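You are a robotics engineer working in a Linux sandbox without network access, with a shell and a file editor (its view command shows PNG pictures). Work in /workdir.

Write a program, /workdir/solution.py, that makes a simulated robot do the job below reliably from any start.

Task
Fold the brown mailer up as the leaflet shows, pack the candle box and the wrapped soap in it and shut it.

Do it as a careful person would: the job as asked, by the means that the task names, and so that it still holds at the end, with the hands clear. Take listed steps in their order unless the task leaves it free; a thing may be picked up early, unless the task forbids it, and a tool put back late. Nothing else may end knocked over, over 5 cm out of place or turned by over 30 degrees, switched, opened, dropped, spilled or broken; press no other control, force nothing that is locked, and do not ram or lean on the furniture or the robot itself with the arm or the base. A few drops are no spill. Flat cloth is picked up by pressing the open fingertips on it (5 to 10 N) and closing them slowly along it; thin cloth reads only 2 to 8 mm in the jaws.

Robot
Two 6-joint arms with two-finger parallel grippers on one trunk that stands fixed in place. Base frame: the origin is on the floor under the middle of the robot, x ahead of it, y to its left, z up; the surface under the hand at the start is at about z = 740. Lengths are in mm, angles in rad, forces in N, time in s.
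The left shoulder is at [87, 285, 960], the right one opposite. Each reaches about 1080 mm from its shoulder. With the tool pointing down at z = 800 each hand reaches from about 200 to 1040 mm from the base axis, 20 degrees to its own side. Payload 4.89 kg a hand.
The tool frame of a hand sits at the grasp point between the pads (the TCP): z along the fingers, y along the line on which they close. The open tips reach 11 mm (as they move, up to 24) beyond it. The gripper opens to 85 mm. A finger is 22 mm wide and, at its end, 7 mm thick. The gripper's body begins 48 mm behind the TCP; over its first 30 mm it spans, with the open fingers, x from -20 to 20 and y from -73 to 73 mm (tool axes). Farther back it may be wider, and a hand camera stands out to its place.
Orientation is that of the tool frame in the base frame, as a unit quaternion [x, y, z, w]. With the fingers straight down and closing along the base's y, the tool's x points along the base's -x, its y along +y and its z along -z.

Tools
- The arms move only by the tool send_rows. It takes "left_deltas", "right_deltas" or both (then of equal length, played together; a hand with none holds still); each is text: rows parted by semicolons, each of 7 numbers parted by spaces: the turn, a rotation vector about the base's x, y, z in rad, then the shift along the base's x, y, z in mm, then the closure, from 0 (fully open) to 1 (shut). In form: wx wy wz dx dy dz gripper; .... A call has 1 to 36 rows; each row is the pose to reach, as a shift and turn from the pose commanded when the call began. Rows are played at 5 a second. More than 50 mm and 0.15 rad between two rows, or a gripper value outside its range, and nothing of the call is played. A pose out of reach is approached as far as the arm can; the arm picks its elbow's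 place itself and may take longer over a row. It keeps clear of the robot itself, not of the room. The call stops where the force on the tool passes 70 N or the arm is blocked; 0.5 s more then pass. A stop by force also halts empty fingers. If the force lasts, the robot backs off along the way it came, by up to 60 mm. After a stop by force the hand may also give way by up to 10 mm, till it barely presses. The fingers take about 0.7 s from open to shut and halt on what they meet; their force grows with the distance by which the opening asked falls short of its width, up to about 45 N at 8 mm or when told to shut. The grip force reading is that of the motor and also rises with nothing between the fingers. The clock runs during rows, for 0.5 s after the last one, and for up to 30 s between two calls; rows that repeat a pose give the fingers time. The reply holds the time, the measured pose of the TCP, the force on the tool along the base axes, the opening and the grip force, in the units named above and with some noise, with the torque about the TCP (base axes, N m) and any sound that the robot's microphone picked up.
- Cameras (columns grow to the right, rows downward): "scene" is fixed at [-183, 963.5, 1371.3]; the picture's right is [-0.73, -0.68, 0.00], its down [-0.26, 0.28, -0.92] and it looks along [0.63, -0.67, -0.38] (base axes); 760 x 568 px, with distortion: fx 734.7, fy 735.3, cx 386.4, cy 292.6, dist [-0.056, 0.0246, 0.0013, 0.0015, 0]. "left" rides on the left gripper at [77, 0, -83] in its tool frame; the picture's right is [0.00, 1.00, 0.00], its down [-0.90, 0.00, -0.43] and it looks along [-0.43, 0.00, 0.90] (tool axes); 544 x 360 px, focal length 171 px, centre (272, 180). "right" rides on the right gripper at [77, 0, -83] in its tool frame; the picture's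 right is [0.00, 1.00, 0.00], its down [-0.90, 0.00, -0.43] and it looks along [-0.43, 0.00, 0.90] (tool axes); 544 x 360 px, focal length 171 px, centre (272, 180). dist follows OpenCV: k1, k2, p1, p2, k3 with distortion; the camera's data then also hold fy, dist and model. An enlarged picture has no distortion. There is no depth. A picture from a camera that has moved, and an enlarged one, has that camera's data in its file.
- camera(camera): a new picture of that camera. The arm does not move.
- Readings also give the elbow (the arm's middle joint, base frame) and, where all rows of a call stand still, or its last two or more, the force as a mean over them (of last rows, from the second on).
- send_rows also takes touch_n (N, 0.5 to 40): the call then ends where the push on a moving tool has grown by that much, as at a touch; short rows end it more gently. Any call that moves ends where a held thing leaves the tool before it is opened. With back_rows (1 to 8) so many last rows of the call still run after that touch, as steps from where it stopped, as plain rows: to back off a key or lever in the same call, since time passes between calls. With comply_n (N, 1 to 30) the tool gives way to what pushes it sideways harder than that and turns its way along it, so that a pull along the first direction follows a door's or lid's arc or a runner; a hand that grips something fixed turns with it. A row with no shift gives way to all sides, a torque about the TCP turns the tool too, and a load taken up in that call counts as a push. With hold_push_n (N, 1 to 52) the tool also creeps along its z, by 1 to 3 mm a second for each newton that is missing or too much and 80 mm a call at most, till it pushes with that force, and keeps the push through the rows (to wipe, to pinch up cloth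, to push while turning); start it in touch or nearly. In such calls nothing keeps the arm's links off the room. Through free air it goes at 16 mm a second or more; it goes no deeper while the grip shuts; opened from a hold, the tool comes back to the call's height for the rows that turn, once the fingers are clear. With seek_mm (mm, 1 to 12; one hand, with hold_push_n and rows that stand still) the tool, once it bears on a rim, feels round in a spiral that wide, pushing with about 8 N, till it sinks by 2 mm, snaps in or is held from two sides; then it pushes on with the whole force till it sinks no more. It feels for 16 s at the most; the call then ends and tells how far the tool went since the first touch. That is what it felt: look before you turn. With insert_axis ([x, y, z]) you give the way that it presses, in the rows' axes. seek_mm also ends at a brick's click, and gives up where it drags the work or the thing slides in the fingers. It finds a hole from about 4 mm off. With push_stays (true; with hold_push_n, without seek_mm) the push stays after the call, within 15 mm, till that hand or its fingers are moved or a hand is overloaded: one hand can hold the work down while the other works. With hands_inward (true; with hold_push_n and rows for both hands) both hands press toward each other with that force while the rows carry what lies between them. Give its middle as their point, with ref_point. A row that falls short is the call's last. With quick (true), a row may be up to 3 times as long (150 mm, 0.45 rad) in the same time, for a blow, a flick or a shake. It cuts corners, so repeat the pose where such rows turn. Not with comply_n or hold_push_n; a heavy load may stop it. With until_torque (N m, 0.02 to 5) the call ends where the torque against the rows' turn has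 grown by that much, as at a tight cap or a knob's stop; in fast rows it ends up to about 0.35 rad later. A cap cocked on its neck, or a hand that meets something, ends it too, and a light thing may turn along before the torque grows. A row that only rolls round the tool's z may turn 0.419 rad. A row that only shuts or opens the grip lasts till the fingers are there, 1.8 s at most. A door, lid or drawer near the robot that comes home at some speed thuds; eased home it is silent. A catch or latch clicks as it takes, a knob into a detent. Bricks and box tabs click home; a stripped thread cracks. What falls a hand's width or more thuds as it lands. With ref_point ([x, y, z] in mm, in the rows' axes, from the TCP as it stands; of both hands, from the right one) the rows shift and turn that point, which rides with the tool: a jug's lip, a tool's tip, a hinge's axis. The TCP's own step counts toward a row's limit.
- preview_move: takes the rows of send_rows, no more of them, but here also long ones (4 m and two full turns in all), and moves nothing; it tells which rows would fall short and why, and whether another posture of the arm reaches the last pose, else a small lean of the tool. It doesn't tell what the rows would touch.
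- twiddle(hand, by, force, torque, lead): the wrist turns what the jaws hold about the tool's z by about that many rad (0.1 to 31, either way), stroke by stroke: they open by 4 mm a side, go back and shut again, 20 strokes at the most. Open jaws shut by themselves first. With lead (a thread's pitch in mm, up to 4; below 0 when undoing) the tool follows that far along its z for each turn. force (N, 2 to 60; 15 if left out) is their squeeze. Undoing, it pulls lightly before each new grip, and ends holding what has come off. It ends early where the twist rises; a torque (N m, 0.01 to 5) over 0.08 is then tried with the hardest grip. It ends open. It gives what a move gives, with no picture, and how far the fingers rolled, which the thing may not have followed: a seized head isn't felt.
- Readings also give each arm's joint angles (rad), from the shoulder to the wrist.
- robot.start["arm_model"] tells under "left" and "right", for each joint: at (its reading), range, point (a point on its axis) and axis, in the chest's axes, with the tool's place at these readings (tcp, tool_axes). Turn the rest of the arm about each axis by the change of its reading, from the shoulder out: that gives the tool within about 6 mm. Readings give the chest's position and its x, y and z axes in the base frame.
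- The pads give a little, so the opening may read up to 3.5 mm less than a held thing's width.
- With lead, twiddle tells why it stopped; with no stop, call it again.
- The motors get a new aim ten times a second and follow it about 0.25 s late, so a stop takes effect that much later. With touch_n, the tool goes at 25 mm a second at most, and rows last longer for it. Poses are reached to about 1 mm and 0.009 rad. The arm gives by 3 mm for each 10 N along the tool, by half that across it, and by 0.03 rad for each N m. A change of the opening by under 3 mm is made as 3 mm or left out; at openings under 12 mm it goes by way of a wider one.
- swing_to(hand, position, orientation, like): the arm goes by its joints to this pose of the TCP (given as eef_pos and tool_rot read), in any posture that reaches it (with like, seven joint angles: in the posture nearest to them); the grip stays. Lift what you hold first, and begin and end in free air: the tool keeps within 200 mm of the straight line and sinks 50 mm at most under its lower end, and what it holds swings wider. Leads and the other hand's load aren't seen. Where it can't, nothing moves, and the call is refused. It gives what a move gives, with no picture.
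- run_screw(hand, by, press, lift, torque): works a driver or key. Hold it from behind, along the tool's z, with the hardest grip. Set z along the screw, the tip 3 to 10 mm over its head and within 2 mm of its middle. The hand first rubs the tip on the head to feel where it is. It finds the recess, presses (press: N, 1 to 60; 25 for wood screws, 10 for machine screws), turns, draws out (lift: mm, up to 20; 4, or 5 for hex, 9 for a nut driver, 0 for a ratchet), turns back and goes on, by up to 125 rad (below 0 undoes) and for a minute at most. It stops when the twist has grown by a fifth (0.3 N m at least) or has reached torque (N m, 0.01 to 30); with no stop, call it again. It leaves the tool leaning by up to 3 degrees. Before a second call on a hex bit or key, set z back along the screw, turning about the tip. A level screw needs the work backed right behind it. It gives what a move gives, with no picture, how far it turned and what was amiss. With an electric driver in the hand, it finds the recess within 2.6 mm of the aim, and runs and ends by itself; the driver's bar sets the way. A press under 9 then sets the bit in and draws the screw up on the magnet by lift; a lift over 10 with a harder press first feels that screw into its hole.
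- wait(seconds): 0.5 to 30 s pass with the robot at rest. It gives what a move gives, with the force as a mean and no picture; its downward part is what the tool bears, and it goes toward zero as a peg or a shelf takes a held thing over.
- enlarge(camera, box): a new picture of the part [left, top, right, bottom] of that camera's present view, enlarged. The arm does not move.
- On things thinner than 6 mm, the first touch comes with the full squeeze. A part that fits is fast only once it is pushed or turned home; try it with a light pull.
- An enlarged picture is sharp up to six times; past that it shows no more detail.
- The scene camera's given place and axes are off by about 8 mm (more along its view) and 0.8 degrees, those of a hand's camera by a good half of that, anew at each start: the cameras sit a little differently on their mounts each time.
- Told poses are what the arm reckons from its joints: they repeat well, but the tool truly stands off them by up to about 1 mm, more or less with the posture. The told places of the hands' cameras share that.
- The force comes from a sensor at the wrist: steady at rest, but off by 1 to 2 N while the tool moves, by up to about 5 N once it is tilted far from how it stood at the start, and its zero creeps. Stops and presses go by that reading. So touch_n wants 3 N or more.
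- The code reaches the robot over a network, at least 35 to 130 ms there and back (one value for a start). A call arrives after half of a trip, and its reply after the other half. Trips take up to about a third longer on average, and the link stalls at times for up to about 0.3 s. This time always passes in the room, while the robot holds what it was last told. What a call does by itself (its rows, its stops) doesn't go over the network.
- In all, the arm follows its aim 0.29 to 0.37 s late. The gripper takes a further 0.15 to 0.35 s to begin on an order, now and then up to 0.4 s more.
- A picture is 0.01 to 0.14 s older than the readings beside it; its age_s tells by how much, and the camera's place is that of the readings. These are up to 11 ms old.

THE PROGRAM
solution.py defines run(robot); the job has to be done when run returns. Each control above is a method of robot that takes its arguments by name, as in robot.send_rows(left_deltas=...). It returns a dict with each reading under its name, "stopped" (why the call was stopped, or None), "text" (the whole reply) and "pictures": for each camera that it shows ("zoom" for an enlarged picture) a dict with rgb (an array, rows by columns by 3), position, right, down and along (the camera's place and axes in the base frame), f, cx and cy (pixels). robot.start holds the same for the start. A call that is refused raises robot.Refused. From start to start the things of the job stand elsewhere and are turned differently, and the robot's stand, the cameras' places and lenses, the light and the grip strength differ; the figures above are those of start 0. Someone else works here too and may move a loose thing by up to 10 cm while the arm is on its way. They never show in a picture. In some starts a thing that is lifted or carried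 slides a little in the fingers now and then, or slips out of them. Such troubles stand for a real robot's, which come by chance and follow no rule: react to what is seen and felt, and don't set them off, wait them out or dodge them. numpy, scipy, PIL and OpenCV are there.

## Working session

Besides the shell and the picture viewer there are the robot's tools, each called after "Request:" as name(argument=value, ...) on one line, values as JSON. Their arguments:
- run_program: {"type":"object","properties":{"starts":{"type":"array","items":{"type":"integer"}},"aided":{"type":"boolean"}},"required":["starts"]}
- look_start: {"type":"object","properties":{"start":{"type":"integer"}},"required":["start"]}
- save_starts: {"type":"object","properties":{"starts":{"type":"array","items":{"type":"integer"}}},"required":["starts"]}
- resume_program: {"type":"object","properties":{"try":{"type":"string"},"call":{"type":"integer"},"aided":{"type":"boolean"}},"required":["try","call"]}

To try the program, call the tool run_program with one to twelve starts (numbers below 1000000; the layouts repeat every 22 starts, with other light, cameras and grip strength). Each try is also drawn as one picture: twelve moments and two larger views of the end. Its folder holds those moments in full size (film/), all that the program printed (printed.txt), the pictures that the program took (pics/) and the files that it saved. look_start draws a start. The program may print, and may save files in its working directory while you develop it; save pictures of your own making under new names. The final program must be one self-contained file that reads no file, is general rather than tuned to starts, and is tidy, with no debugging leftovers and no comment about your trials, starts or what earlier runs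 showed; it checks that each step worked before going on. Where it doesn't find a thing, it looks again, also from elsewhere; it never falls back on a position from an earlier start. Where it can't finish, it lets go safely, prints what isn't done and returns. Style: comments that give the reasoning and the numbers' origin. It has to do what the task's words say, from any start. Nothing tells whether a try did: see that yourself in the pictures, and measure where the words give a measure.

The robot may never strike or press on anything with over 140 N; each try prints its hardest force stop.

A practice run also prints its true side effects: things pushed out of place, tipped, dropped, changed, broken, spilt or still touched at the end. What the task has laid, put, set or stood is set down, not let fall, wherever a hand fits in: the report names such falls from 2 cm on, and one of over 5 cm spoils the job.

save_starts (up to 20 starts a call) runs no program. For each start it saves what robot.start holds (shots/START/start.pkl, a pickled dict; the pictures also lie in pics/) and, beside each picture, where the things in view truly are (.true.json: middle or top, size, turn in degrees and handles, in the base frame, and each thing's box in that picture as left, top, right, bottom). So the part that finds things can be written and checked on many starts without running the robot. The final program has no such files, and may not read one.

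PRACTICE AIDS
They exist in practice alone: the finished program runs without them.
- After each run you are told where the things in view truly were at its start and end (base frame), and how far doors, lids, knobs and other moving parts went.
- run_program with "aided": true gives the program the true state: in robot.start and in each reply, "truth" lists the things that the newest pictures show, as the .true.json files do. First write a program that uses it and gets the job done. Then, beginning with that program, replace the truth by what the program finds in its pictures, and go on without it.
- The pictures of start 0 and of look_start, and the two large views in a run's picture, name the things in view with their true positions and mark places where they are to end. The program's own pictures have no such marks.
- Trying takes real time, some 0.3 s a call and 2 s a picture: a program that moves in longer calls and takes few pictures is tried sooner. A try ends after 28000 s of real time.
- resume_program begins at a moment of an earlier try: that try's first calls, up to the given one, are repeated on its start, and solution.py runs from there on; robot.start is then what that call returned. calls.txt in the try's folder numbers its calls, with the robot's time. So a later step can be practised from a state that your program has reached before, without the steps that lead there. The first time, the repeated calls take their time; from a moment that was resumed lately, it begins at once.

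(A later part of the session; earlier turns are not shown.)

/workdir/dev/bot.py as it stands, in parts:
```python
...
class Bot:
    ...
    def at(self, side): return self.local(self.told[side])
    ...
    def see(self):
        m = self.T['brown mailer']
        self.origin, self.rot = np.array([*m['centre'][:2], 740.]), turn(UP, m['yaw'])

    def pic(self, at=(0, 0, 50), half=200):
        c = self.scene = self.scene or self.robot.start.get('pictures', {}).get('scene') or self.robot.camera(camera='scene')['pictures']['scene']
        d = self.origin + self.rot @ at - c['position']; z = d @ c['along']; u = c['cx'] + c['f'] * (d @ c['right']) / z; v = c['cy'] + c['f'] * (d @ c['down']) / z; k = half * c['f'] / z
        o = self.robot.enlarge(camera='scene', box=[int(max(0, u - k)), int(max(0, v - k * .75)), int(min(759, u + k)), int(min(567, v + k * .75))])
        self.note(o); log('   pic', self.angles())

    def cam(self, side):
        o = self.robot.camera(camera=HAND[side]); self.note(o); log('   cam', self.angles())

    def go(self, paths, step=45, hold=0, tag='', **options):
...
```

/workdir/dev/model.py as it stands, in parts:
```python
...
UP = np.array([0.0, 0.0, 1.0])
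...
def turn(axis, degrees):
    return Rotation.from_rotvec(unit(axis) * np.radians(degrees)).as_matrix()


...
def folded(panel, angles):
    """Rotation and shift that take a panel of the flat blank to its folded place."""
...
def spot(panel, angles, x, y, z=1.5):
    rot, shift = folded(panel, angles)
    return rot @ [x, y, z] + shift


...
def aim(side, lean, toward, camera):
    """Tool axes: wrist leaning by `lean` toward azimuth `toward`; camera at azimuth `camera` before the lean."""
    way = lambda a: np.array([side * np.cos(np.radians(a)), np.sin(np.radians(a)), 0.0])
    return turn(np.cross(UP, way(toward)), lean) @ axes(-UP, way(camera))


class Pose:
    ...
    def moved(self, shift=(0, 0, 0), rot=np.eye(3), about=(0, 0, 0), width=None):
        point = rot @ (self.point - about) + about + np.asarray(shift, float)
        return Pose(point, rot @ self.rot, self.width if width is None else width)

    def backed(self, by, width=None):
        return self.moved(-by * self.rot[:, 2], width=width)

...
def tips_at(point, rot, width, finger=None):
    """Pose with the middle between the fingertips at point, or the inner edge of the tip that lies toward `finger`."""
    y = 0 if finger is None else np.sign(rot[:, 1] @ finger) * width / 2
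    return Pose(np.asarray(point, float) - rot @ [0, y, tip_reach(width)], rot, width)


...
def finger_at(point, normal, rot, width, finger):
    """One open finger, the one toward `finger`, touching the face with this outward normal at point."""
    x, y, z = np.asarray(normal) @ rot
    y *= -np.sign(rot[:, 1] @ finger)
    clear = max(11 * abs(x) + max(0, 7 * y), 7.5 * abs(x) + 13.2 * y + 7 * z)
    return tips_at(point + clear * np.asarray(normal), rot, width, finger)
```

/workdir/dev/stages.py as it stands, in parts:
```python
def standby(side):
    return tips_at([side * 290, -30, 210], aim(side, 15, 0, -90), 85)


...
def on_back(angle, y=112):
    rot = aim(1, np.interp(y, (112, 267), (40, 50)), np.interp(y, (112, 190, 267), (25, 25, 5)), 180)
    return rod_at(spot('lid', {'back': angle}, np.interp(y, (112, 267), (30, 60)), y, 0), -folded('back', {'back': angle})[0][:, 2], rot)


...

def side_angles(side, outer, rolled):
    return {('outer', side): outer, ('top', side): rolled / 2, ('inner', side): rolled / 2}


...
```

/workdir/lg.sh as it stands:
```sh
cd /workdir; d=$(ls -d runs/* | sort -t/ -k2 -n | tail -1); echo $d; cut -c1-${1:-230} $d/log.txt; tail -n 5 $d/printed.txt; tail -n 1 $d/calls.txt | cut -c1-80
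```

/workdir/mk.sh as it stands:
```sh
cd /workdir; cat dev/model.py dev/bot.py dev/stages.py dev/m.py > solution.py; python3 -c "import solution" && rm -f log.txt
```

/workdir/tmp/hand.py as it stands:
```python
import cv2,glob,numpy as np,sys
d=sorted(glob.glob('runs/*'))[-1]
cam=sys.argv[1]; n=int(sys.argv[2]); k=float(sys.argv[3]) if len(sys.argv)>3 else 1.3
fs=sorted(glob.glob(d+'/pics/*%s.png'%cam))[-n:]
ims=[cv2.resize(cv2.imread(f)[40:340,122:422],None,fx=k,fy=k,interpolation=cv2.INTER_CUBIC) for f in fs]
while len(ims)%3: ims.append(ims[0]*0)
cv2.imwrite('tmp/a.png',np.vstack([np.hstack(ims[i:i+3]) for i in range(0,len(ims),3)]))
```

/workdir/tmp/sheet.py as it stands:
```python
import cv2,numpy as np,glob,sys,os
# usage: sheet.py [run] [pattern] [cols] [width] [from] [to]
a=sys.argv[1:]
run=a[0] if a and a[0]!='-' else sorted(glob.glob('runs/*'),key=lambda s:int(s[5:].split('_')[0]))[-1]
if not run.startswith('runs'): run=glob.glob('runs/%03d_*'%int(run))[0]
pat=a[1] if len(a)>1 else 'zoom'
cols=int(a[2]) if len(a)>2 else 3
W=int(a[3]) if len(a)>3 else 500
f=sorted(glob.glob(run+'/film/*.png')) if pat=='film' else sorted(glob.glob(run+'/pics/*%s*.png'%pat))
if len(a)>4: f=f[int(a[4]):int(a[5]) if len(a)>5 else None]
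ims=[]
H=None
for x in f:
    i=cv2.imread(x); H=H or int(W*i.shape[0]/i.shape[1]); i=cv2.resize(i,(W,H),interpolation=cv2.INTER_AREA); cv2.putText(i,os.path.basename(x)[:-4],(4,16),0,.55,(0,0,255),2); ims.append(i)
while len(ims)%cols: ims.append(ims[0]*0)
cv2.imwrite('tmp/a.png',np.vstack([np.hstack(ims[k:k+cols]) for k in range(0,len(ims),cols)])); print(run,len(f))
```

View /workdir/tmp/a.png

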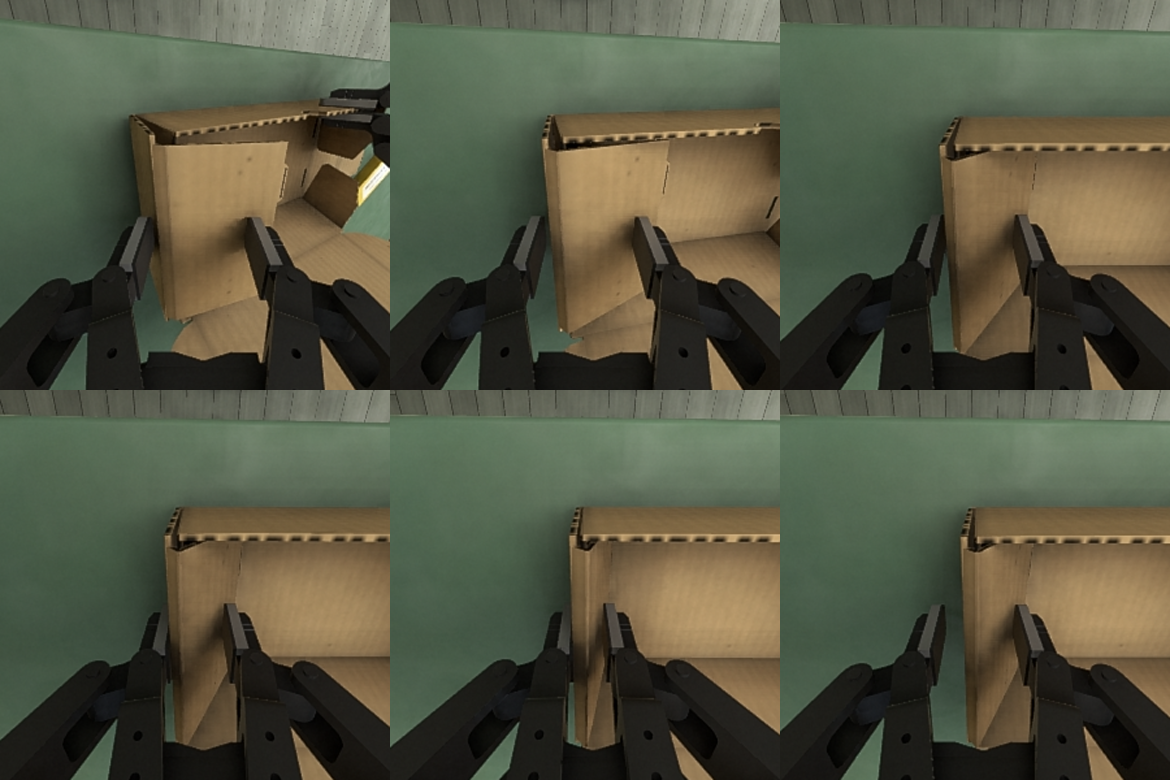

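```bash
cd /workdir; python3 - <<'E'
s=open('dev/stages.py').read()
a=s.index("def side_angles"); 
s=s[:a]+'''def on_side(side, outer, top, inner, radius, lean, finger, gap=0, y=-8):
    angles = {('outer', side): outer, ('top', side): top, ('inner', side): inner}
    point, normal = spot(('inner', side), angles, side * (178 + radius), y, -gap), -folded(('inner', side), angles)[0][:, 2]
    width = 75 if finger > 0 else 65 if outer < 80 else (116 - side * point[0]) / np.cos(np.radians(lean))
    return finger_at(point, normal, aim(side, lean, 0, -90), width, [finger * side, 0, 0])


CREASE = ((55, 0, 0, 46, 35), (70, 0, 0, 35, 35), (88, 0, 0, 16, 33), (90, 20, 4, 16, 28), (90, 45, 6, 16, 18), (90, 70, 8, 16, 8), (90, 92, 12, 16, 0))
ROLL = ((48, 48, 0, 42, 40), (62, 55, 0, 42, 38), (75, 65, 0, 42, 35), (85, 78, 4, 42, 30), (86, 88, 10, 42, 20), (87, 90, 24, 42, 10), (88, 90, 40, 42, 3), (89, 90, 55, 42, 0))


def grip_front(bot, side):
    pose = lambda y, w: tips_at([side * 45, y, 38], aim(side, 25, 0, 0), w)
    bot.go({side: [pose(-66, 60).backed(100), pose(-66, 60)]})
    bot.go({side: [pose(-62, 0)]}, hold=5)
    bot.go({side: [pose(-61.5, 0).moved(-2 * UP)]}, hold=1, tag='grip')


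def fold_side(bot, side, pivot):
    grip = bot.at(-side)
    rot = aim(side, 35, 0, -90)
    lifted = lambda a: tips_at(spot(('inner', side), {('outer', side): a}, side * 238.5, -8, 0) + 12 * rot[:, 2], rot, 85, -UP)
    start = lifted(7)
    tilt = np.degrees(34 / (238 + pivot))
    bot.go({-side: [grip.moved(rot=turn((0, -side, 0), tilt), about=(-side * pivot, 0, 0))], side: [start.moved((side * 30, 0, 100)), start.moved((side * 30, 0, 0))]}, step=30, tag='rolled')
    bot.go({side: [start]}, step=10, tag='under')
    bot.go({-side: [grip]}, step=6, tag='down')
    bot.go({side: [lifted(a) for a in np.linspace(7, 50, 7)]}, step=12, tag='50')
    for part in (CREASE[:3], CREASE[3:5], CREASE[5:]):
        bot.go({side: [on_side(side, *k, 1) for k in part]}, step=4, hold=2, tag='crease %d' % part[-1][1]); bot.cam(side)
    bot.go({side: [on_side(side, *k, 1) for k in ((90, 45, 0, 16, 18), (70, 45, 0, 25, 30), (45, 45, 0, 35, 35))] + [on_side(side, 45, 45, 0, 35, 35, 1, 30)]}, step=10, tag='back')


def nudge_back(bot):
    bot.go({1: [on_back(50, 267).moved((120, 0, 60)), on_back(50, 267)]})
    bot.go({1: [on_back(a, 267) for a in np.linspace(50, 96, 6)]}, step=20, hold=1, tag='nudge')
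    bot.go({1: [on_back(a, 267) for a in np.linspace(96, 70, 4)] + [on_back(70, 267).moved((140, 0, 30)), standby(1)]}, step=30, tag='nudged')


def roll_side(bot, side):
    start = on_side(side, *ROLL[0], -1, 20)
    bot.go({side: [start.moved((0, 0, 30)), start]})
    for part in (ROLL[:4], ROLL[4:6], ROLL[6:]):
        bot.go({side: [on_side(side, *k, -1) for k in part]}, step=4, hold=2, tag='roll %d' % part[-1][2])
    bot.cam(side)
    bot.go({side: [tips_at([side * 104.9, -8, 30], bot.at(side).rot, w) for w in (10, 0)]}, step=1.5, hold=6, tag='squeeze'); bot.cam(side)
    bot.go({side: [bot.at(side).moved(width=40)]}, hold=3, tag='open'); bot.cam(side)
    bot.go({side: [bot.at(side).backed(90)]}, tag='off')
'''
open('dev/stages.py','w').write(s)
E
cat > dev/m.py <<'E'


def run(robot):
    bot = Bot(robot); bot.see()
    grip_front(bot, -1)
    nudge_back(bot)
    fold_side(bot, 1, 241)
    roll_side(bot, 1); bot.pic(half=170)
E
sh mk.sh
```

```text
(no output)
```

Request:
resume_program(try="021_start2", call=80, aided=true)

```text
start 2: the program ran to its end; ended at 268 s after 29 calls; force stops 0; side effects: farm mailer front is still touched; picture: runs/026_start2/film.png
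truly, at the start (base frame, mm): brown mailer middle [634.0, -88.0, 741.0], turned -100.0 degrees; candle box middle [610.0, 306.0, 749.0], turned 125.0 degrees; brown mailer inside top [638.0, -89.0, 743.0], turned -100.0 degrees; wrapped soap middle [623.0, -494.0, 750.0], turned 11.0 degrees; brown mailer left front ear middle [567.0, 59.0, 741.0], turned to -0.0 degrees (shut 90.0, open 0.0); brown mailer right inner wall middle [597.0, -294.0, 741.0], turned to 0.0 degrees (shut 90.0, open 0.0); brown mailer right wall top middle [603.0, -260.0, 741.0], turned to 0.0 degrees (shut 90.0, open 0.0); brown mailer right front ear middle [520.0, -202.0, 741.0], turned to -0.0 degrees (shut 90.0, open 0.0); brown mailer right outer wall middle [609.0, -226.0, 741.0], turned to 0.0 degrees (shut 90.0, open 0.0); brown mailer left wall top middle [665.0, 84.0, 741.0], turned to 0.0 degrees (shut 90.0, open 0.0); brown mailer left outer wall middle [658.0, 50.0, 741.0], turned to 0.0 degrees (shut 90.0, open 0.0); brown mailer left inner wall middle [671.0, 118.0, 741.0], turned to 0.0 degrees (shut 90.0, open 0.0); brown mailer front wall middle [542.0, -72.0, 741.0], turned to 0.0 degrees (shut 90.0, open 0.0); brown mailer right back ear middle [701.0, -234.0, 741.0], turned to 0.0 degrees (shut 90.0, open 0.0); brown mailer left back ear middle [747.0, 26.0, 741.0], turned to 0.0 degrees (shut 90.0, open 0.0); brown mailer back wall middle [726.0, -104.0, 741.0], turned to -0.0 degrees (shut 90.0, open 0.0)
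truly, at the end (base frame, mm): brown mailer middle [563.0, 3.0, 742.0], turned -89.0 degrees; candle box middle [611.0, 306.0, 749.0], turned 126.0 degrees; brown mailer inside top [567.0, 3.0, 743.0], turned -89.0 degrees; wrapped soap middle [623.0, -494.0, 750.0], turned 11.0 degrees; brown mailer front wall middle [502.0, 2.0, 773.0], turned to 89.7 degrees (shut 90.0, open 0.0); brown mailer left front ear middle [527.0, 110.0, 772.0], turned to 83.5 degrees (shut 90.0, open 0.0); brown mailer right inner wall middle [566.0, -118.0, 812.0], turned to 65.5 degrees (shut 90.0, open 0.0); brown mailer right lid wing middle [649.0, -116.0, 864.0], turned to 0.4 degrees (shut 90.0, open 0.0); brown mailer right wall top middle [566.0, -145.0, 794.0], turned to 34.7 degrees (shut 90.0, open 0.0); brown mailer right front ear middle [531.0, -104.0, 772.0], turned to 86.7 degrees (shut 90.0, open 0.0); brown mailer left back ear middle [601.0, 111.0, 776.0], turned to 84.4 degrees (shut 90.0, open 0.0); brown mailer right back ear middle [605.0, -104.0, 776.0], turned to 84.4 degrees (shut 90.0, open 0.0); brown mailer right outer wall middle [566.0, -125.0, 766.0], turned to 51.1 degrees (shut 90.0, open 0.0); brown mailer left outer wall middle [560.0, 143.0, 742.0], turned to 0.5 degrees (shut 90.0, open 0.0); brown mailer lid middle [646.0, 5.0, 863.0], turned to 0.6 degrees (shut 90.0, open 0.0); brown mailer back wall middle [630.0, 4.0, 773.0], turned to 79.7 degrees (shut 90.0, open 0.0)
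truly, parts that move: brown mailer left front ear turns from 90 (shut) to 0 (open) degrees: -0 at the start, -0 to 83.7 on the way, 83.5 at the end; brown mailer right inner wall turns from 90 (shut) to 0 (open) degrees: 0 at the start, 0 to 116.7 on the way, 65.5 at the end; brown mailer right wall top turns from 90 (shut) to 0 (open) degrees: 0 at the start, 0 to 68.4 on the way, 34.7 at the end; brown mailer right front ear turns from 90 (shut) to 0 (open) degrees: -0 at the start, -0 to 90.8 on the way, 86.7 at the end; brown mailer right outer wall turns from 90 (shut) to 0 (open) degrees: 0 at the start, 0 to 90.5 on the way, 51.1 at the end; brown mailer left wall top turns from 90 (shut) to 0 (open) degrees: 0 at the start, -0.3 to 0 on the way, -0.3 at the end; brown mailer left outer wall turns from 90 (shut) to 0 (open) degrees: 0 at the start, 0 to 3.6 on the way, 0.5 at the end; brown mailer left inner wall turns from 90 (shut) to 0 (open) degrees: 0 at the start, 0 to 0.3 on the way, 0.3 at the end
```

```bash
cd /workdir; sh lg.sh | grep -v cam | sed 's/LBE=84 LFE=84 //'; python3 tmp/hand.py right 6
```

```text
runs/026_start2
grip      212 l[-45. -61.  38.] F[-2. -1.  3.] T[  -1. -113.   -4.] w3 g42 (0)  M[563   3 742] -89 t0 BW=69 FW=90 RBE=84 RFE=84
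nudge     219 r[ 60.  55. 207.] F[-0.  1.  1.] T[-1. -7.  5.] w0 g37 (5)  M[562   3 742] -89 t0 BW=92 FW=90 L=4 RFE=84
nudged    224 r[291. -29. 210.] F[-0.  1. -0.] T[-8.  2.  2.] w85 g0 (7)  M[562   3 742] -89 t0 BW=78 FW=90 RBE=84 RFE=84
rolled    227 l[-48. -62.  50.] F[-1. -1. -2.] T[  6. -17.   0.] w3 g40 | r[226.  -8.  30.] F[-1. -0.  1.] T[  3. -16.   0.] w85 g0  M[562   3 752] -89 t5 BW=78 FW=86 LOW=4 RBE=84 RFE=84
under     228 r[196.  -8.  29.] F[0. 0. 0.] T[ 1. -0. -2.] w85 g0 (-2)  M[562   3 752] -89 t5 BW=78 FW=86 LOW=4 RBE=84 RFE=84
down      230 l[-45. -61.  38.] F[-5. -3.  7.] T[ -5. -19. -15.] w3 g41 (0)  M[563   3 742] -89 t0 BW=78 FW=90 RBE=84 RFE=84 ROW=4 RWT=2
50        233 r[152.  -8. 114.] F[ 1.  0. -0.] T[3. 3. 0.] w85 g0 (2)  M[563   3 742] -89 t0 BW=77 FW=90 RBE=84 RFE=86 RIW=8 ROW=41 RWT=9
crease 0  238 r[ 82.  -7. 107.] F[ 1. -0.  0.] T[ 6. -2.  0.] w76 g0 (3)  M[563   3 742] -89 t0 BW=77 FW=90 RBE=88 RFE=89 RIW=4 ROW=84 RWT=4
crease 45 241 r[58. -7. 94.] F[ 4. -1.  5.] T[ -6. -12.  -1.] w76 g2 (2)  M[564   4 741] -88 t0 BW=77 FW=90 RBE=92 RFE=91 RIW=10 ROW=90 RWT=26
crease 92 244 r[49. -7. 68.] F[ 3. -2. 11.] T[ -8. -42.  -3.] w77 g6 (1)  M[564   4 741] -88 t0 BW=78 FW=90 RBE=100 RFE=91 RIW=15 ROW=90 RWT=68
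back      248 r[154.  -8. 109.] F[-0. -0.  0.] T[-0. -5.  0.] w75 g0 (1)  M[563   3 742] -89 t0 BW=77 FW=90 RBE=84 RFE=87 RIW=3 ROW=49 RWT=34
roll 4    256 r[92. -8. 63.] F[1. 1. 2.] T[-1.  7.  1.] w58 g0 (0)  M[563   4 742] -89 t0 BW=76 FW=90 RBE=99 RFE=90 RIW=11 ROW=90 RWT=63
roll 24   258 r[91. -7. 48.] F[1. 0. 3.] T[ 8. 10. -2.] w52 g1 (2)  M[563   3 742] -89 t0 BW=77 FW=90 RBE=96 RFE=90 RIW=64 ROW=90 RWT=51
roll 55   260 r[95. -7. 36.] F[-2.  0.  9.] T[-4. 22.  1.] w40 g2 (-1)  M[563   3 742] -89 t0 BW=77 FW=90 RBE=89 RFE=90 RIW=98 ROW=89 RWT=43
squeeze   264 r[103.  -8.  33.] F[-7. -1.  9.] T[-6.  1. -2.] w19 g34 (-1)  M[564   0 742] -89 t0 BW=79 FW=89 RBE=90 RFE=90 RIW=117 ROW=90 RWT=46
open      267 r[101.  -8.  35.] F[-1. -0.  1.] T[0. 3. 2.] w40 g0 (1)  M[563   3 742] -89 t0 BW=80 FW=90 RBE=89 RFE=90 RIW=100 ROW=89 RWT=48
off       268 r[106.  -8. 121.] F[ 0.  0. -0.] T[-9.  4.  3.] w40 g0 (1)  M[563   3 742] -89 t0 BW=80 FW=90 RBE=84 RFE=87 RIW=66 ROW=51 RWT=35
   pic M[563   3 741] -89 t0 BW=80 FW=90 RBE=84 RFE=87 RIW=66 ROW=51 RWT=35
109 268.2 s enlarge
```

View /workdir/tmp/a.png

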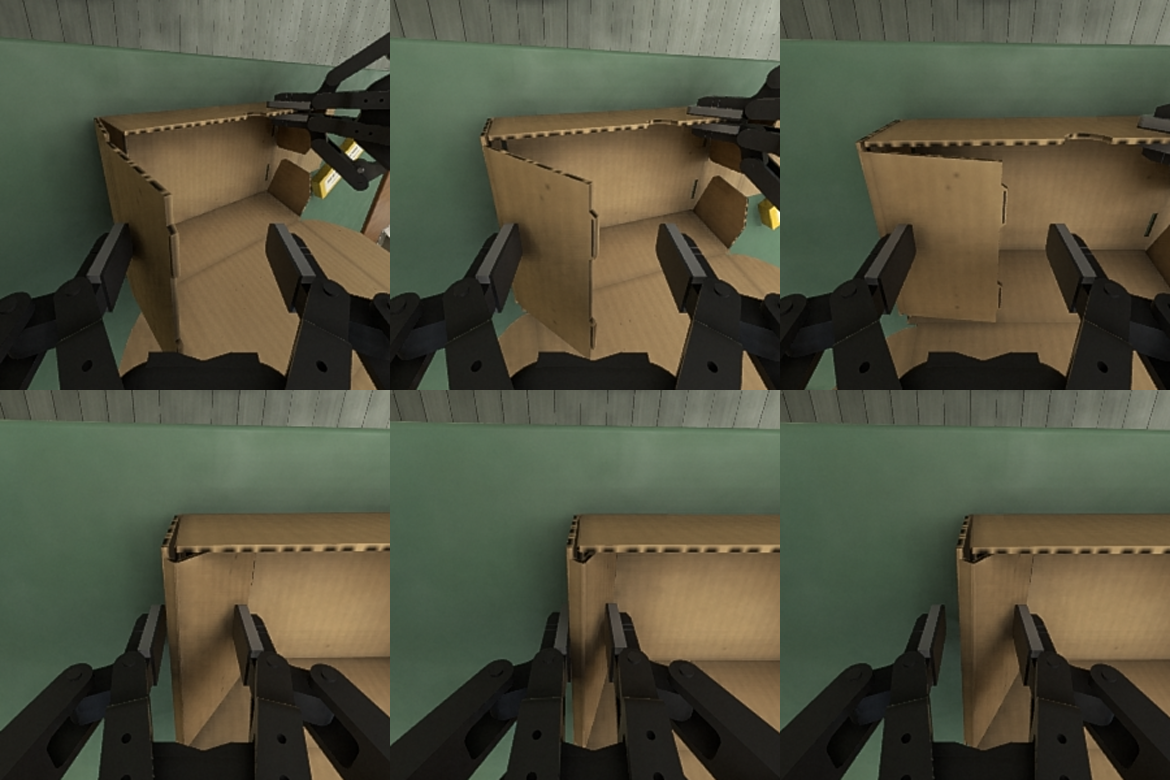

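```bash
cd /workdir; grep -n " 24[4-9]\.\| 25[0-3]\." runs/026_start2/calls.txt | cut -c1-50
cat >> dev/stages.py <<'E'


def on_ears(side, angle, gap=0):
    x, y, z = spot(('back ear', side), {'back': angle, ('back ear', side): 85}, side * 152, 111)
    return tips_at([x, 0, z + gap], aim(side, 0, 0, 0), 2 * y - 7)


def press_ears(bot, side):
    bot.go({side: [bot.at(side).moved(width=40)]}, hold=3)
    bot.go({side: [bot.at(side).backed(70), on_ears(side, 62, 40), on_ears(side, 62, 6)]}, tag='over')
    bot.go({side: [on_ears(side, a, -1) for a in np.linspace(62, 91, 8)]}, step=3, hold=2, tag='ears')
    bot.go({side: [bot.at(side)]}, hold=6, hold_push_n=20, push_stays=True, tag='press')
E
cat > dev/m.py <<'E'


def run(robot):
    bot = Bot(robot); bot.origin, bot.rot = np.array([563., 2.5, 740]), turn(UP, -89)
    press_ears(bot, -1); bot.pic(half=170)
    roll_side(bot, 1); bot.pic(half=170)
E
sh mk.sh
```

```text
97:97 247.5 s send_rows
98:98 248.8 s send_rows
```

Request:
resume_program(try="026_start2", call=97, aided=true)

```text
start 2: the program ran to its end; ended at 278 s after 17 calls; force stops 0; side effects: farm mailer left front ear is still touched; farm mailer left back ear is still touched; farm mailer lid is still touched; farm mailer left dust is still touched; picture: runs/027_start2/film.png
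truly, at the start (base frame, mm): brown mailer middle [634.0, -88.0, 741.0], turned -100.0 degrees; candle box middle [610.0, 306.0, 749.0], turned 125.0 degrees; brown mailer inside top [638.0, -89.0, 743.0], turned -100.0 degrees; wrapped soap middle [623.0, -494.0, 750.0], turned 11.0 degrees; brown mailer left front ear middle [567.0, 59.0, 741.0], turned to -0.0 degrees (shut 90.0, open 0.0); brown mailer right inner wall middle [597.0, -294.0, 741.0], turned to 0.0 degrees (shut 90.0, open 0.0); brown mailer right wall top middle [603.0, -260.0, 741.0], turned to 0.0 degrees (shut 90.0, open 0.0); brown mailer right front ear middle [520.0, -202.0, 741.0], turned to -0.0 degrees (shut 90.0, open 0.0); brown mailer right outer wall middle [609.0, -226.0, 741.0], turned to 0.0 degrees (shut 90.0, open 0.0); brown mailer left wall top middle [665.0, 84.0, 741.0], turned to 0.0 degrees (shut 90.0, open 0.0); brown mailer left outer wall middle [658.0, 50.0, 741.0], turned to 0.0 degrees (shut 90.0, open 0.0); brown mailer left inner wall middle [671.0, 118.0, 741.0], turned to 0.0 degrees (shut 90.0, open 0.0); brown mailer front wall middle [542.0, -72.0, 741.0], turned to 0.0 degrees (shut 90.0, open 0.0); brown mailer right back ear middle [701.0, -234.0, 741.0], turned to 0.0 degrees (shut 90.0, open 0.0); brown mailer left back ear middle [747.0, 26.0, 741.0], turned to 0.0 degrees (shut 90.0, open 0.0); brown mailer back wall middle [726.0, -104.0, 741.0], turned to -0.0 degrees (shut 90.0, open 0.0)
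truly, at the end (base frame, mm): brown mailer middle [564.0, 3.0, 742.0], turned -89.0 degrees; candle box middle [611.0, 306.0, 749.0], turned 126.0 degrees; brown mailer inside top [568.0, 3.0, 743.0], turned -89.0 degrees; wrapped soap middle [623.0, -494.0, 750.0], turned 11.0 degrees; brown mailer left back ear middle [595.0, 111.0, 771.0], turned to 85.0 degrees (shut 90.0, open 0.0); brown mailer left front ear middle [528.0, 110.0, 771.0], turned to 84.4 degrees (shut 90.0, open 0.0); brown mailer left outer wall middle [560.0, 143.0, 742.0], turned to 0.3 degrees (shut 90.0, open 0.0); brown mailer right wall top middle [566.0, -104.0, 806.0], turned to 62.7 degrees (shut 90.0, open 0.0); brown mailer right lid wing middle [632.0, -116.0, 865.0], turned to -1.5 degrees (shut 90.0, open 0.0); brown mailer left lid wing middle [626.0, 125.0, 865.0], turned to -1.3 degrees (shut 90.0, open 0.0); brown mailer left wall top middle [560.0, 178.0, 742.0], turned to -0.3 degrees (shut 90.0, open 0.0); brown mailer right inner wall middle [566.0, -85.0, 781.0], turned to 87.8 degrees (shut 90.0, open 0.0); brown mailer right outer wall middle [566.0, -106.0, 773.0], turned to 88.5 degrees (shut 90.0, open 0.0); brown mailer right front ear middle [533.0, -103.0, 771.0], turned to 89.5 degrees (shut 90.0, open 0.0); brown mailer right back ear middle [599.0, -102.0, 771.0], turned to 89.5 degrees (shut 90.0, open 0.0); brown mailer left inner wall middle [559.0, 212.0, 742.0], turned to 0.2 degrees (shut 90.0, open 0.0)
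truly, parts that move: brown mailer left front ear turns from 90 (shut) to 0 (open) degrees: -0 at the start, -0 to 84.8 on the way, 84.4 at the end; brown mailer right inner wall turns from 90 (shut) to 0 (open) degrees: 0 at the start, 0 to 110.7 on the way, 87.8 at the end; brown mailer right wall top turns from 90 (shut) to 0 (open) degrees: 0 at the start, 0 to 76.3 on the way, 62.7 at the end; brown mailer right front ear turns from 90 (shut) to 0 (open) degrees: -0 at the start, -0 to 90.8 on the way, 89.5 at the end; brown mailer right outer wall turns from 90 (shut) to 0 (open) degrees: 0 at the start, 0 to 90.5 on the way, 88.5 at the end; brown mailer left wall top turns from 90 (shut) to 0 (open) degrees: 0 at the start, -0.3 to 0 on the way, -0.3 at the end; brown mailer left outer wall turns from 90 (shut) to 0 (open) degrees: 0 at the start, 0 to 3.6 on the way, 0.3 at the end; brown mailer left inner wall turns from 90 (shut) to 0 (open) degrees: 0 at the start, 0 to 0.3 on the way, 0.2 at the end
```

```bash
cd /workdir; sh lg.sh | grep -v cam; python3 tmp/sheet.py - zoom 2 600 1
```

```text
runs/027_start2
over      252 l[-109.   -1.   72.] F[-0.  0.  1.] T[ 1. -4.  2.] w80 g0 (0)  M[563   3 741] -89 t0 LBE=84 LFE=84 RBE=84 RFE=84 RIW=3 ROW=49 RWT=34
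ears      256 l[-109.    0.   51.] F[-1.  0.  8.] T[-4. -6.  0.] w20 g0 (0)  M[563   3 741] -89 t0 LBE=85 LFE=84 RBE=87 RFE=87 RIW=3 ROW=48 RWT=34
press     258 l[-108.    1.   49.] F[-2. -1. 19.] T[19.  2. -1.] w21 g1 (0)  M[563   3 741] -89 t0 LBE=85 LFE=84 RBE=88 RFE=88 RIW=3 ROW=48 RWT=34
   pic M[563   3 741] -89 t0 LBE=85 LFE=84 RBE=88 RFE=88 RIW=3 ROW=48 RWT=34
roll 4    266 r[92. -8. 63.] F[-0.  0.  2.] T[3. 7. 1.] w56 g1 (19)  M[563   3 741] -89 t0 FW=92 LBE=85 LFE=85 RBE=90 RFE=90 RIW=10 RLW=-2 ROW=89 RWT=66
roll 24   268 r[91. -8. 48.] F[1. 1. 2.] T[-3. 12.  0.] w52 g1 (19)  M[563   3 741] -89 t0 FW=91 LBE=85 LFE=84 RBE=90 RFE=90 RIW=37 ROW=89 RWT=76
roll 55   270 r[96. -8. 32.] F[-2.  1.  2.] T[0. 6. 1.] w40 g1 (20)  M[563   3 741] -89 t0 FW=91 LBE=86 LFE=85 RBE=90 RFE=90 RIW=68 ROW=89 RWT=76
squeeze   274 r[105.  -8.  30.] F[-1.  0.  0.] T[19.  3.  2.] w9 g28 (20)  M[564   3 742] -89 t0 FW=91 LBE=85 LFE=84 RBE=90 RFE=90 RIW=111 ROW=90 RWT=69
open      276 r[105.  -9.  32.] F[-1.  0.  1.] T[-6. -4.  0.] w40 g1 (19)  M[564   3 741] -89 t0 FW=91 LBE=85 LFE=84 RBE=90 RFE=90 RIW=91 ROW=89 RWT=64
off       277 r[105.  -8. 122.] F[-0. -0. -0.] T[ 1. -0.  0.] w40 g0 (18)  M[564   3 742] -89 t0 LBE=85 LFE=84 RBE=90 RFE=90 RIW=88 ROW=88 RWT=63
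   pic M[564   3 742] -89 t0 LBE=85 LFE=84 RBE=90 RFE=90 RIW=88 ROW=88 RWT=63
114 277.5 s enlarge
runs/027_start2 1
```

View /workdir/tmp/a.png

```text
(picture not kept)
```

```bash
cd /workdir; grep -n " 25[6-9]\.\| 260\." runs/027_start2/calls.txt | cut -c1-50
python3 - <<'E'
s=open('dev/stages.py').read()
a=s.index("ROLL = "); b=s.index("\n",a)
s=s[:a]+"ROLL = ((48, 48, 0, 42, 40), (62, 55, 0, 40, 38), (75, 65, 0, 34, 35), (85, 78, 4, 26, 28), (86, 88, 10, 22, 18), (87, 90, 24, 24, 8), (88, 90, 40, 28, 0), (89, 90, 55, 34, 0), (90, 90, 70, 43, 0), (90, 90, 83, 53, 0))"+s[b:]
s=s.replace("for part in (ROLL[:4], ROLL[4:6], ROLL[6:]):","for part in (ROLL[:4], ROLL[4:6], ROLL[6:8], ROLL[8:9], ROLL[9:]):")
s=s.replace("tips_at([side * 104.9, -8, 30], bot.at(side).rot, w) for w in (10, 0)]}, step=1.5","tips_at([side * 104.9, -8, 8], bot.at(side).rot, w) for w in (10, 0)]}, step=1.5")
open('dev/stages.py','w').write(s)
E
cat > dev/m.py <<'E'


def run(robot):
    bot = Bot(robot); bot.origin, bot.rot = np.array([563., 2.5, 740]), turn(UP, -89)
    roll_side(bot, 1); bot.pic(half=170)
E
sh mk.sh
```

```text
101:101 257.9 s send_rows
102:102 258.0 s camera
103:103 258.0 s enlarge
104:104 259.4 s send_rows
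```

Request:
resume_program(try="027_start2", call=101, aided=true)

```text
start 2: the program ran to its end; ended at 280 s after 14 calls; force stops 0; side effects: farm mailer right inner is still touched; farm mailer left front ear is still touched; farm mailer lid is still touched; farm mailer left back ear is still touched; picture: runs/028_start2/film.png
truly, at the start (base frame, mm): brown mailer middle [634.0, -88.0, 741.0], turned -100.0 degrees; candle box middle [610.0, 306.0, 749.0], turned 125.0 degrees; brown mailer inside top [638.0, -89.0, 743.0], turned -100.0 degrees; wrapped soap middle [623.0, -494.0, 750.0], turned 11.0 degrees; brown mailer left front ear middle [567.0, 59.0, 741.0], turned to -0.0 degrees (shut 90.0, open 0.0); brown mailer right inner wall middle [597.0, -294.0, 741.0], turned to 0.0 degrees (shut 90.0, open 0.0); brown mailer right wall top middle [603.0, -260.0, 741.0], turned to 0.0 degrees (shut 90.0, open 0.0); brown mailer right front ear middle [520.0, -202.0, 741.0], turned to -0.0 degrees (shut 90.0, open 0.0); brown mailer right outer wall middle [609.0, -226.0, 741.0], turned to 0.0 degrees (shut 90.0, open 0.0); brown mailer left wall top middle [665.0, 84.0, 741.0], turned to 0.0 degrees (shut 90.0, open 0.0); brown mailer left outer wall middle [658.0, 50.0, 741.0], turned to 0.0 degrees (shut 90.0, open 0.0); brown mailer left inner wall middle [671.0, 118.0, 741.0], turned to 0.0 degrees (shut 90.0, open 0.0); brown mailer front wall middle [542.0, -72.0, 741.0], turned to 0.0 degrees (shut 90.0, open 0.0); brown mailer right back ear middle [701.0, -234.0, 741.0], turned to 0.0 degrees (shut 90.0, open 0.0); brown mailer left back ear middle [747.0, 26.0, 741.0], turned to 0.0 degrees (shut 90.0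, open 0.0); brown mailer back wall middle [726.0, -104.0, 741.0], turned to -0.0 degrees (shut 90.0, open 0.0)
truly, at the end (base frame, mm): brown mailer middle [564.0, -2.0, 759.0], turned -89.0 degrees; candle box middle [611.0, 306.0, 749.0], turned 126.0 degrees; brown mailer inside top [568.0, -1.0, 760.0], turned -89.0 degrees; wrapped soap middle [623.0, -494.0, 750.0], turned 11.0 degrees; brown mailer right inner wall middle [566.0, -93.0, 838.0], turned to 52.7 degrees (shut 90.0, open 0.0); brown mailer right wall top middle [566.0, -126.0, 839.0], turned to 60.9 degrees (shut 90.0, open 0.0); brown mailer left front ear middle [529.0, 110.0, 771.0], turned to 82.2 degrees (shut 90.0, open 0.0); brown mailer left back ear middle [597.0, 111.0, 771.0], turned to 81.0 degrees (shut 90.0, open 0.0); brown mailer right outer wall middle [566.0, -119.0, 806.0], turned to 62.3 degrees (shut 90.0, open 0.0); brown mailer right front ear middle [533.0, -102.0, 805.0], turned to 88.5 degrees (shut 90.0, open 0.0); brown mailer left outer wall middle [562.0, 137.0, 741.0], turned to 9.3 degrees (shut 90.0, open 0.0); brown mailer right back ear middle [599.0, -101.0, 805.0], turned to 88.4 degrees (shut 90.0, open 0.0); brown mailer right lid wing middle [630.0, -100.0, 901.0], turned to -1.4 degrees (shut 90.0, open 0.0); brown mailer left wall top middle [562.0, 172.0, 741.0], turned to -0.1 degrees (shut 90.0, open 0.0); brown mailer left lid wing middle [626.0, 138.0, 862.0], turned to -1.2 degrees (shut 90.0, open 0.0); brown mailer left inner wall middle [561.0, 206.0, 742.0], turned to 0.2 degrees (shut 90.0, open 0.0)
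truly, parts that move: brown mailer left front ear turns from 90 (shut) to 0 (open) degrees: -0 at the start, -0 to 87.8 on the way, 82.2 at the end; brown mailer right inner wall turns from 90 (shut) to 0 (open) degrees: 0 at the start, 0 to 62.3 on the way, 52.7 at the end; brown mailer right wall top turns from 90 (shut) to 0 (open) degrees: 0 at the start, 0 to 98.1 on the way, 60.9 at the end; brown mailer right front ear turns from 90 (shut) to 0 (open) degrees: -0 at the start, -0 to 94.1 on the way, 88.5 at the end; brown mailer right outer wall turns from 90 (shut) to 0 (open) degrees: 0 at the start, 0 to 90.5 on the way, 62.3 at the end; brown mailer left wall top turns from 90 (shut) to 0 (open) degrees: 0 at the start, -0.3 to 0 on the way, -0.1 at the end; brown mailer left outer wall turns from 90 (shut) to 0 (open) degrees: 0 at the start, 0 to 9.4 on the way, 9.3 at the end; brown mailer left inner wall turns from 90 (shut) to 0 (open) degrees: 0 at the start, 0 to 0.3 on the way, 0.2 at the end
```

```bash
cd /workdir; sh lg.sh | grep -v cam; python3 tmp/hand.py right 3 1.5
```

```text
runs/028_start2
roll 4    266 r[100.  -8.  66.] F[1. 1. 2.] T[-1.  2.  1.] w38 g0 (19)  M[563   3 741] -89 t0 LBE=85 LFE=85 RBE=89 RFE=89 RIW=10 RLW=-2 ROW=84 RWT=71
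roll 24   268 r[100.  -8.  64.] F[ 6. -4. 17.] T[-13.  51.   2.] w34 g8 (20)  M[563   3 741] -89 t0 LBE=85 LFE=85 RBE=89 RFE=89 RIW=17 ROW=82 RWT=81
roll 55   270 r[103.  -7.  48.] F[13. -2. 21.] T[-4. 16.  6.] w40 g16 (19)  M[565   9 741] -89 t0 FW=91 LBE=86 LFE=88 RBE=94 RFE=94 RIW=62 ROW=90 RWT=97
roll 70   272 r[102.  -6.  45.] F[ 14. -10.  46.] T[-22.  94.   0.] w42 g33 (19)  M[565   9 741] -89 t0 FW=91 LBE=85 LFE=87 RBE=94 RFE=94 RIW=61 ROW=90 RWT=98
roll 83   274 r[101.  -6.  33.] F[-1. -6. 40.] T[ -9. 150.  -1.] w53 g29 (19)  M[565   9 741] -89 t0 FW=91 LBE=86 LFE=87 RBE=94 RFE=94 RIW=61 ROW=90 RWT=98
squeeze   277 r[101.  -6.  29.] F[-4. -5. 39.] T[ -8. 159.  -4.] w55 g28 (20)  M[565   9 741] -89 t0 BW=91 FW=91 LBE=86 LFE=88 RBE=91 RFE=91 RIW=62 ROW=90 RWT=98
open      278 r[101.  -6.  29.] F[-4. -5. 38.] T[ -9. 159.  -2.] w55 g28 (20)  M[565   9 741] -89 t0 BW=91 FW=91 LBE=86 LFE=88 RBE=91 RFE=91 RIW=62 ROW=90 RWT=97
off       280 r[105.  -8.  99.] F[-0. -0.  0.] T[ 1. -0.  0.] w40 g0 (21) STOP M[564  -2 759] -89 t9 FW=91 LBE=81 LFE=82 LOW=9 RBE=88 RFE=88 RIW=53 ROW=63 RWT=61
   pic M[564  -2 759] -89 t9 LBE=81 LFE=82 LOW=9 RBE=88 RFE=88 RIW=53 ROW=63 RWT=61
115 279.8 s enlarge
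```

View /workdir/tmp/a.png

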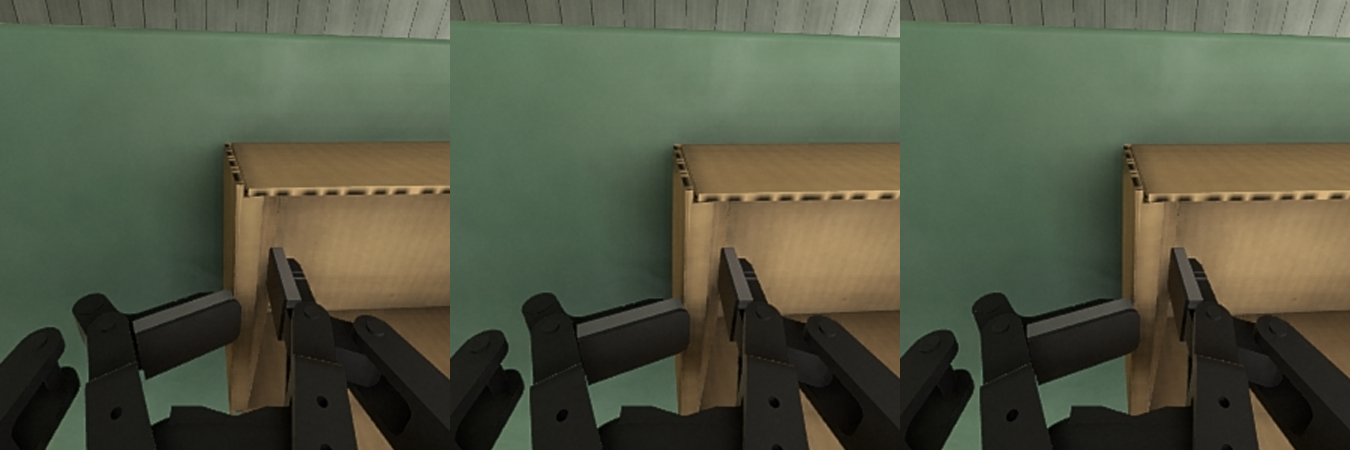

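```bash
cd /workdir; python3 - <<'E'
s=open('dev/stages.py').read()
a=s.index("ROLL = "); b=s.index("\n",a)
s=s[:a]+"ROLL = ((48, 48, 0, 42, 40), (62, 55, 0, 42, 38), (75, 65, 0, 42, 35), (85, 78, 4, 40, 30), (86, 88, 10, 38, 20), (87, 90, 24, 37, 10), (88, 90, 40, 38, 3), (89, 90, 55, 42, 0), (90, 90, 70, 49, 0), (90, 90, 83, 56, 0))"+s[b:]
s=s.replace("(116 - side * point[0])","(117 - side * point[0])")
open('dev/stages.py','w').write(s)
E
sh mk.sh
```

```text
(no output)
```

Request:
resume_program(try="027_start2", call=101, aided=true)

```text
start 2: the program ran to its end; ended at 282 s after 14 calls; force stops 0; side effects: farm mailer left front ear is still touched; farm mailer left dust is still touched; farm mailer left back ear is still touched; picture: runs/029_start2/film.png
truly, at the start (base frame, mm): brown mailer middle [634.0, -88.0, 741.0], turned -100.0 degrees; candle box middle [610.0, 306.0, 749.0], turned 125.0 degrees; brown mailer inside top [638.0, -89.0, 743.0], turned -100.0 degrees; wrapped soap middle [623.0, -494.0, 750.0], turned 11.0 degrees; brown mailer left front ear middle [567.0, 59.0, 741.0], turned to -0.0 degrees (shut 90.0, open 0.0); brown mailer right inner wall middle [597.0, -294.0, 741.0], turned to 0.0 degrees (shut 90.0, open 0.0); brown mailer right wall top middle [603.0, -260.0, 741.0], turned to 0.0 degrees (shut 90.0, open 0.0); brown mailer right front ear middle [520.0, -202.0, 741.0], turned to -0.0 degrees (shut 90.0, open 0.0); brown mailer right outer wall middle [609.0, -226.0, 741.0], turned to 0.0 degrees (shut 90.0, open 0.0); brown mailer left wall top middle [665.0, 84.0, 741.0], turned to 0.0 degrees (shut 90.0, open 0.0); brown mailer left outer wall middle [658.0, 50.0, 741.0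], turned to 0.0 degrees (shut 90.0, open 0.0); brown mailer left inner wall middle [671.0, 118.0, 741.0], turned to 0.0 degrees (shut 90.0, open 0.0); brown mailer front wall middle [542.0, -72.0, 741.0], turned to 0.0 degrees (shut 90.0, open 0.0); brown mailer right back ear middle [701.0, -234.0, 741.0], turned to 0.0 degrees (shut 90.0, open 0.0); brown mailer left back ear middle [747.0, 26.0, 741.0], turned to 0.0 degrees (shut 90.0, open 0.0); brown mailer back wall middle [726.0, -104.0, 741.0], turned to -0.0 degrees (shut 90.0, open 0.0)
truly, at the end (base frame, mm): brown mailer middle [564.0, 1.0, 742.0], turned -89.0 degrees; candle box middle [611.0, 306.0, 749.0], turned 126.0 degrees; brown mailer inside top [568.0, 1.0, 743.0], turned -89.0 degrees; wrapped soap middle [623.0, -494.0, 750.0], turned 11.0 degrees; brown mailer left back ear middle [595.0, 109.0, 771.0], turned to 84.3 degrees (shut 90.0, open 0.0); brown mailer left front ear middle [528.0, 108.0, 771.0], turned to 83.4 degrees (shut 90.0, open 0.0); brown mailer right wall top middle [566.0, -105.0, 806.0], turned to 69.0 degrees (shut 90.0, open 0.0); brown mailer left outer wall middle [561.0, 141.0, 742.0], turned to 0.1 degrees (shut 90.0, open 0.0); brown mailer right lid wing middle [631.0, -118.0, 865.0], turned to -1.4 degrees (shut 90.0, open 0.0); brown mailer right inner wall middle [566.0, -89.0, 779.0], turned to 88.0 degrees (shut 90.0, open 0.0); brown mailer left lid wing middle [626.0, 123.0, 865.0], turned to -1.4 degrees (shut 90.0, open 0.0); brown mailer right outer wall middle [566.0, -108.0, 773.0], turned to 89.4 degrees (shut 90.0, open 0.0); brown mailer left wall top middle [560.0, 176.0, 742.0], turned to -0.3 degrees (shut 90.0, open 0.0); brown mailer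 right back ear middle [599.0, -103.0, 771.0], turned to 89.5 degrees (shut 90.0, open 0.0); brown mailer left inner wall middle [559.0, 210.0, 742.0], turned to 0.2 degrees (shut 90.0, open 0.0); brown mailer lid middle [628.0, 2.0, 864.0], turned to -5.5 degrees (shut 90.0, open 0.0)
truly, parts that move: brown mailer left front ear turns from 90 (shut) to 0 (open) degrees: -0 at the start, -0 to 85.5 on the way, 83.4 at the end; brown mailer right inner wall turns from 90 (shut) to 0 (open) degrees: 0 at the start, 0 to 110.5 on the way, 88 at the end; brown mailer right wall top turns from 90 (shut) to 0 (open) degrees: 0 at the start, 0 to 89.8 on the way, 69 at the end; brown mailer right front ear turns from 90 (shut) to 0 (open) degrees: -0 at the start, -0 to 89.6 on the way, 89.5 at the end; brown mailer right outer wall turns from 90 (shut) to 0 (open) degrees: 0 at the start, 0 to 90 on the way, 89.4 at the end; brown mailer left wall top turns from 90 (shut) to 0 (open) degrees: 0 at the start, -0.3 to 0 on the way, -0.3 at the end; brown mailer left outer wall turns from 90 (shut) to 0 (open) degrees: 0 at the start, 0 to 0.6 on the way, 0.1 at the end; brown mailer left inner wall turns from 90 (shut) to 0 (open) degrees: 0 at the start, 0 to 0.3 on the way, 0.2 at the end
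```

```bash
cd /workdir; sh lg.sh | grep -v cam
```

```text
runs/029_start2
roll 4    267 r[93. -7. 63.] F[-0.  1.  3.] T[1. 7. 0.] w56 g1 (19)  M[563   3 741] -89 t0 LBE=85 LFE=85 RBE=90 RFE=90 RIW=10 ROW=88 RWT=67
roll 24   269 r[93. -8. 50.] F[1. 0. 3.] T[-1. 10.  1.] w48 g0 (20)  M[563   3 741] -89 t0 FW=91 LBE=86 LFE=85 RBE=89 RFE=89 RIW=22 ROW=86 RWT=90
roll 55   271 r[96. -8. 33.] F[-1.  0.  2.] T[-4. 13.  3.] w40 g2 (20)  M[563   3 741] -89 t0 FW=91 LBE=86 LFE=86 RBE=90 RFE=90 RIW=57 ROW=88 RWT=86
roll 70   273 r[100.  -8.  19.] F[-2.  1.  1.] T[-2. -1.  1.] w33 g1 (19)  M[563   3 741] -89 t0 FW=91 LBE=86 LFE=85 RBE=90 RFE=90 RIW=74 ROW=89 RWT=86
roll 83   275 r[101.  -7.  15.] F[-11.  -3.  14.] T[-14.  47.   7.] w26 g7 (19)  M[563   3 741] -89 t0 FW=91 LBE=85 LFE=85 RBE=90 RFE=90 RIW=80 ROW=89 RWT=86
squeeze   278 r[107.  -7.  13.] F[5. 1. 9.] T[51. -1.  6.] w9 g43 (20)  M[564   1 741] -89 t0 FW=91 LBE=84 LFE=84 RBE=90 RFE=90 RIW=110 ROW=90 RWT=70
open      280 r[105.  -8.  10.] F[-1. -0.  0.] T[-2.  5.  3.] w40 g0 (19)  M[564   1 742] -89 t0 FW=91 LBE=84 LFE=84 RBE=90 RFE=90 RIW=94 ROW=90 RWT=69
off       282 r[104.  -7. 100.] F[ 0. -0. -0.] T[ 1. 10.  0.] w40 g0 (21)  M[564   1 742] -89 t0 LBE=84 LFE=84 L=-6 RBE=90 RFE=90 RIW=88 ROW=89 RWT=69
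   pic M[564   1 742] -89 t0 LBE=84 LFE=83 RBE=90 RFE=90 RIW=88 ROW=89 RWT=69
115 282.4 s enlarge
```

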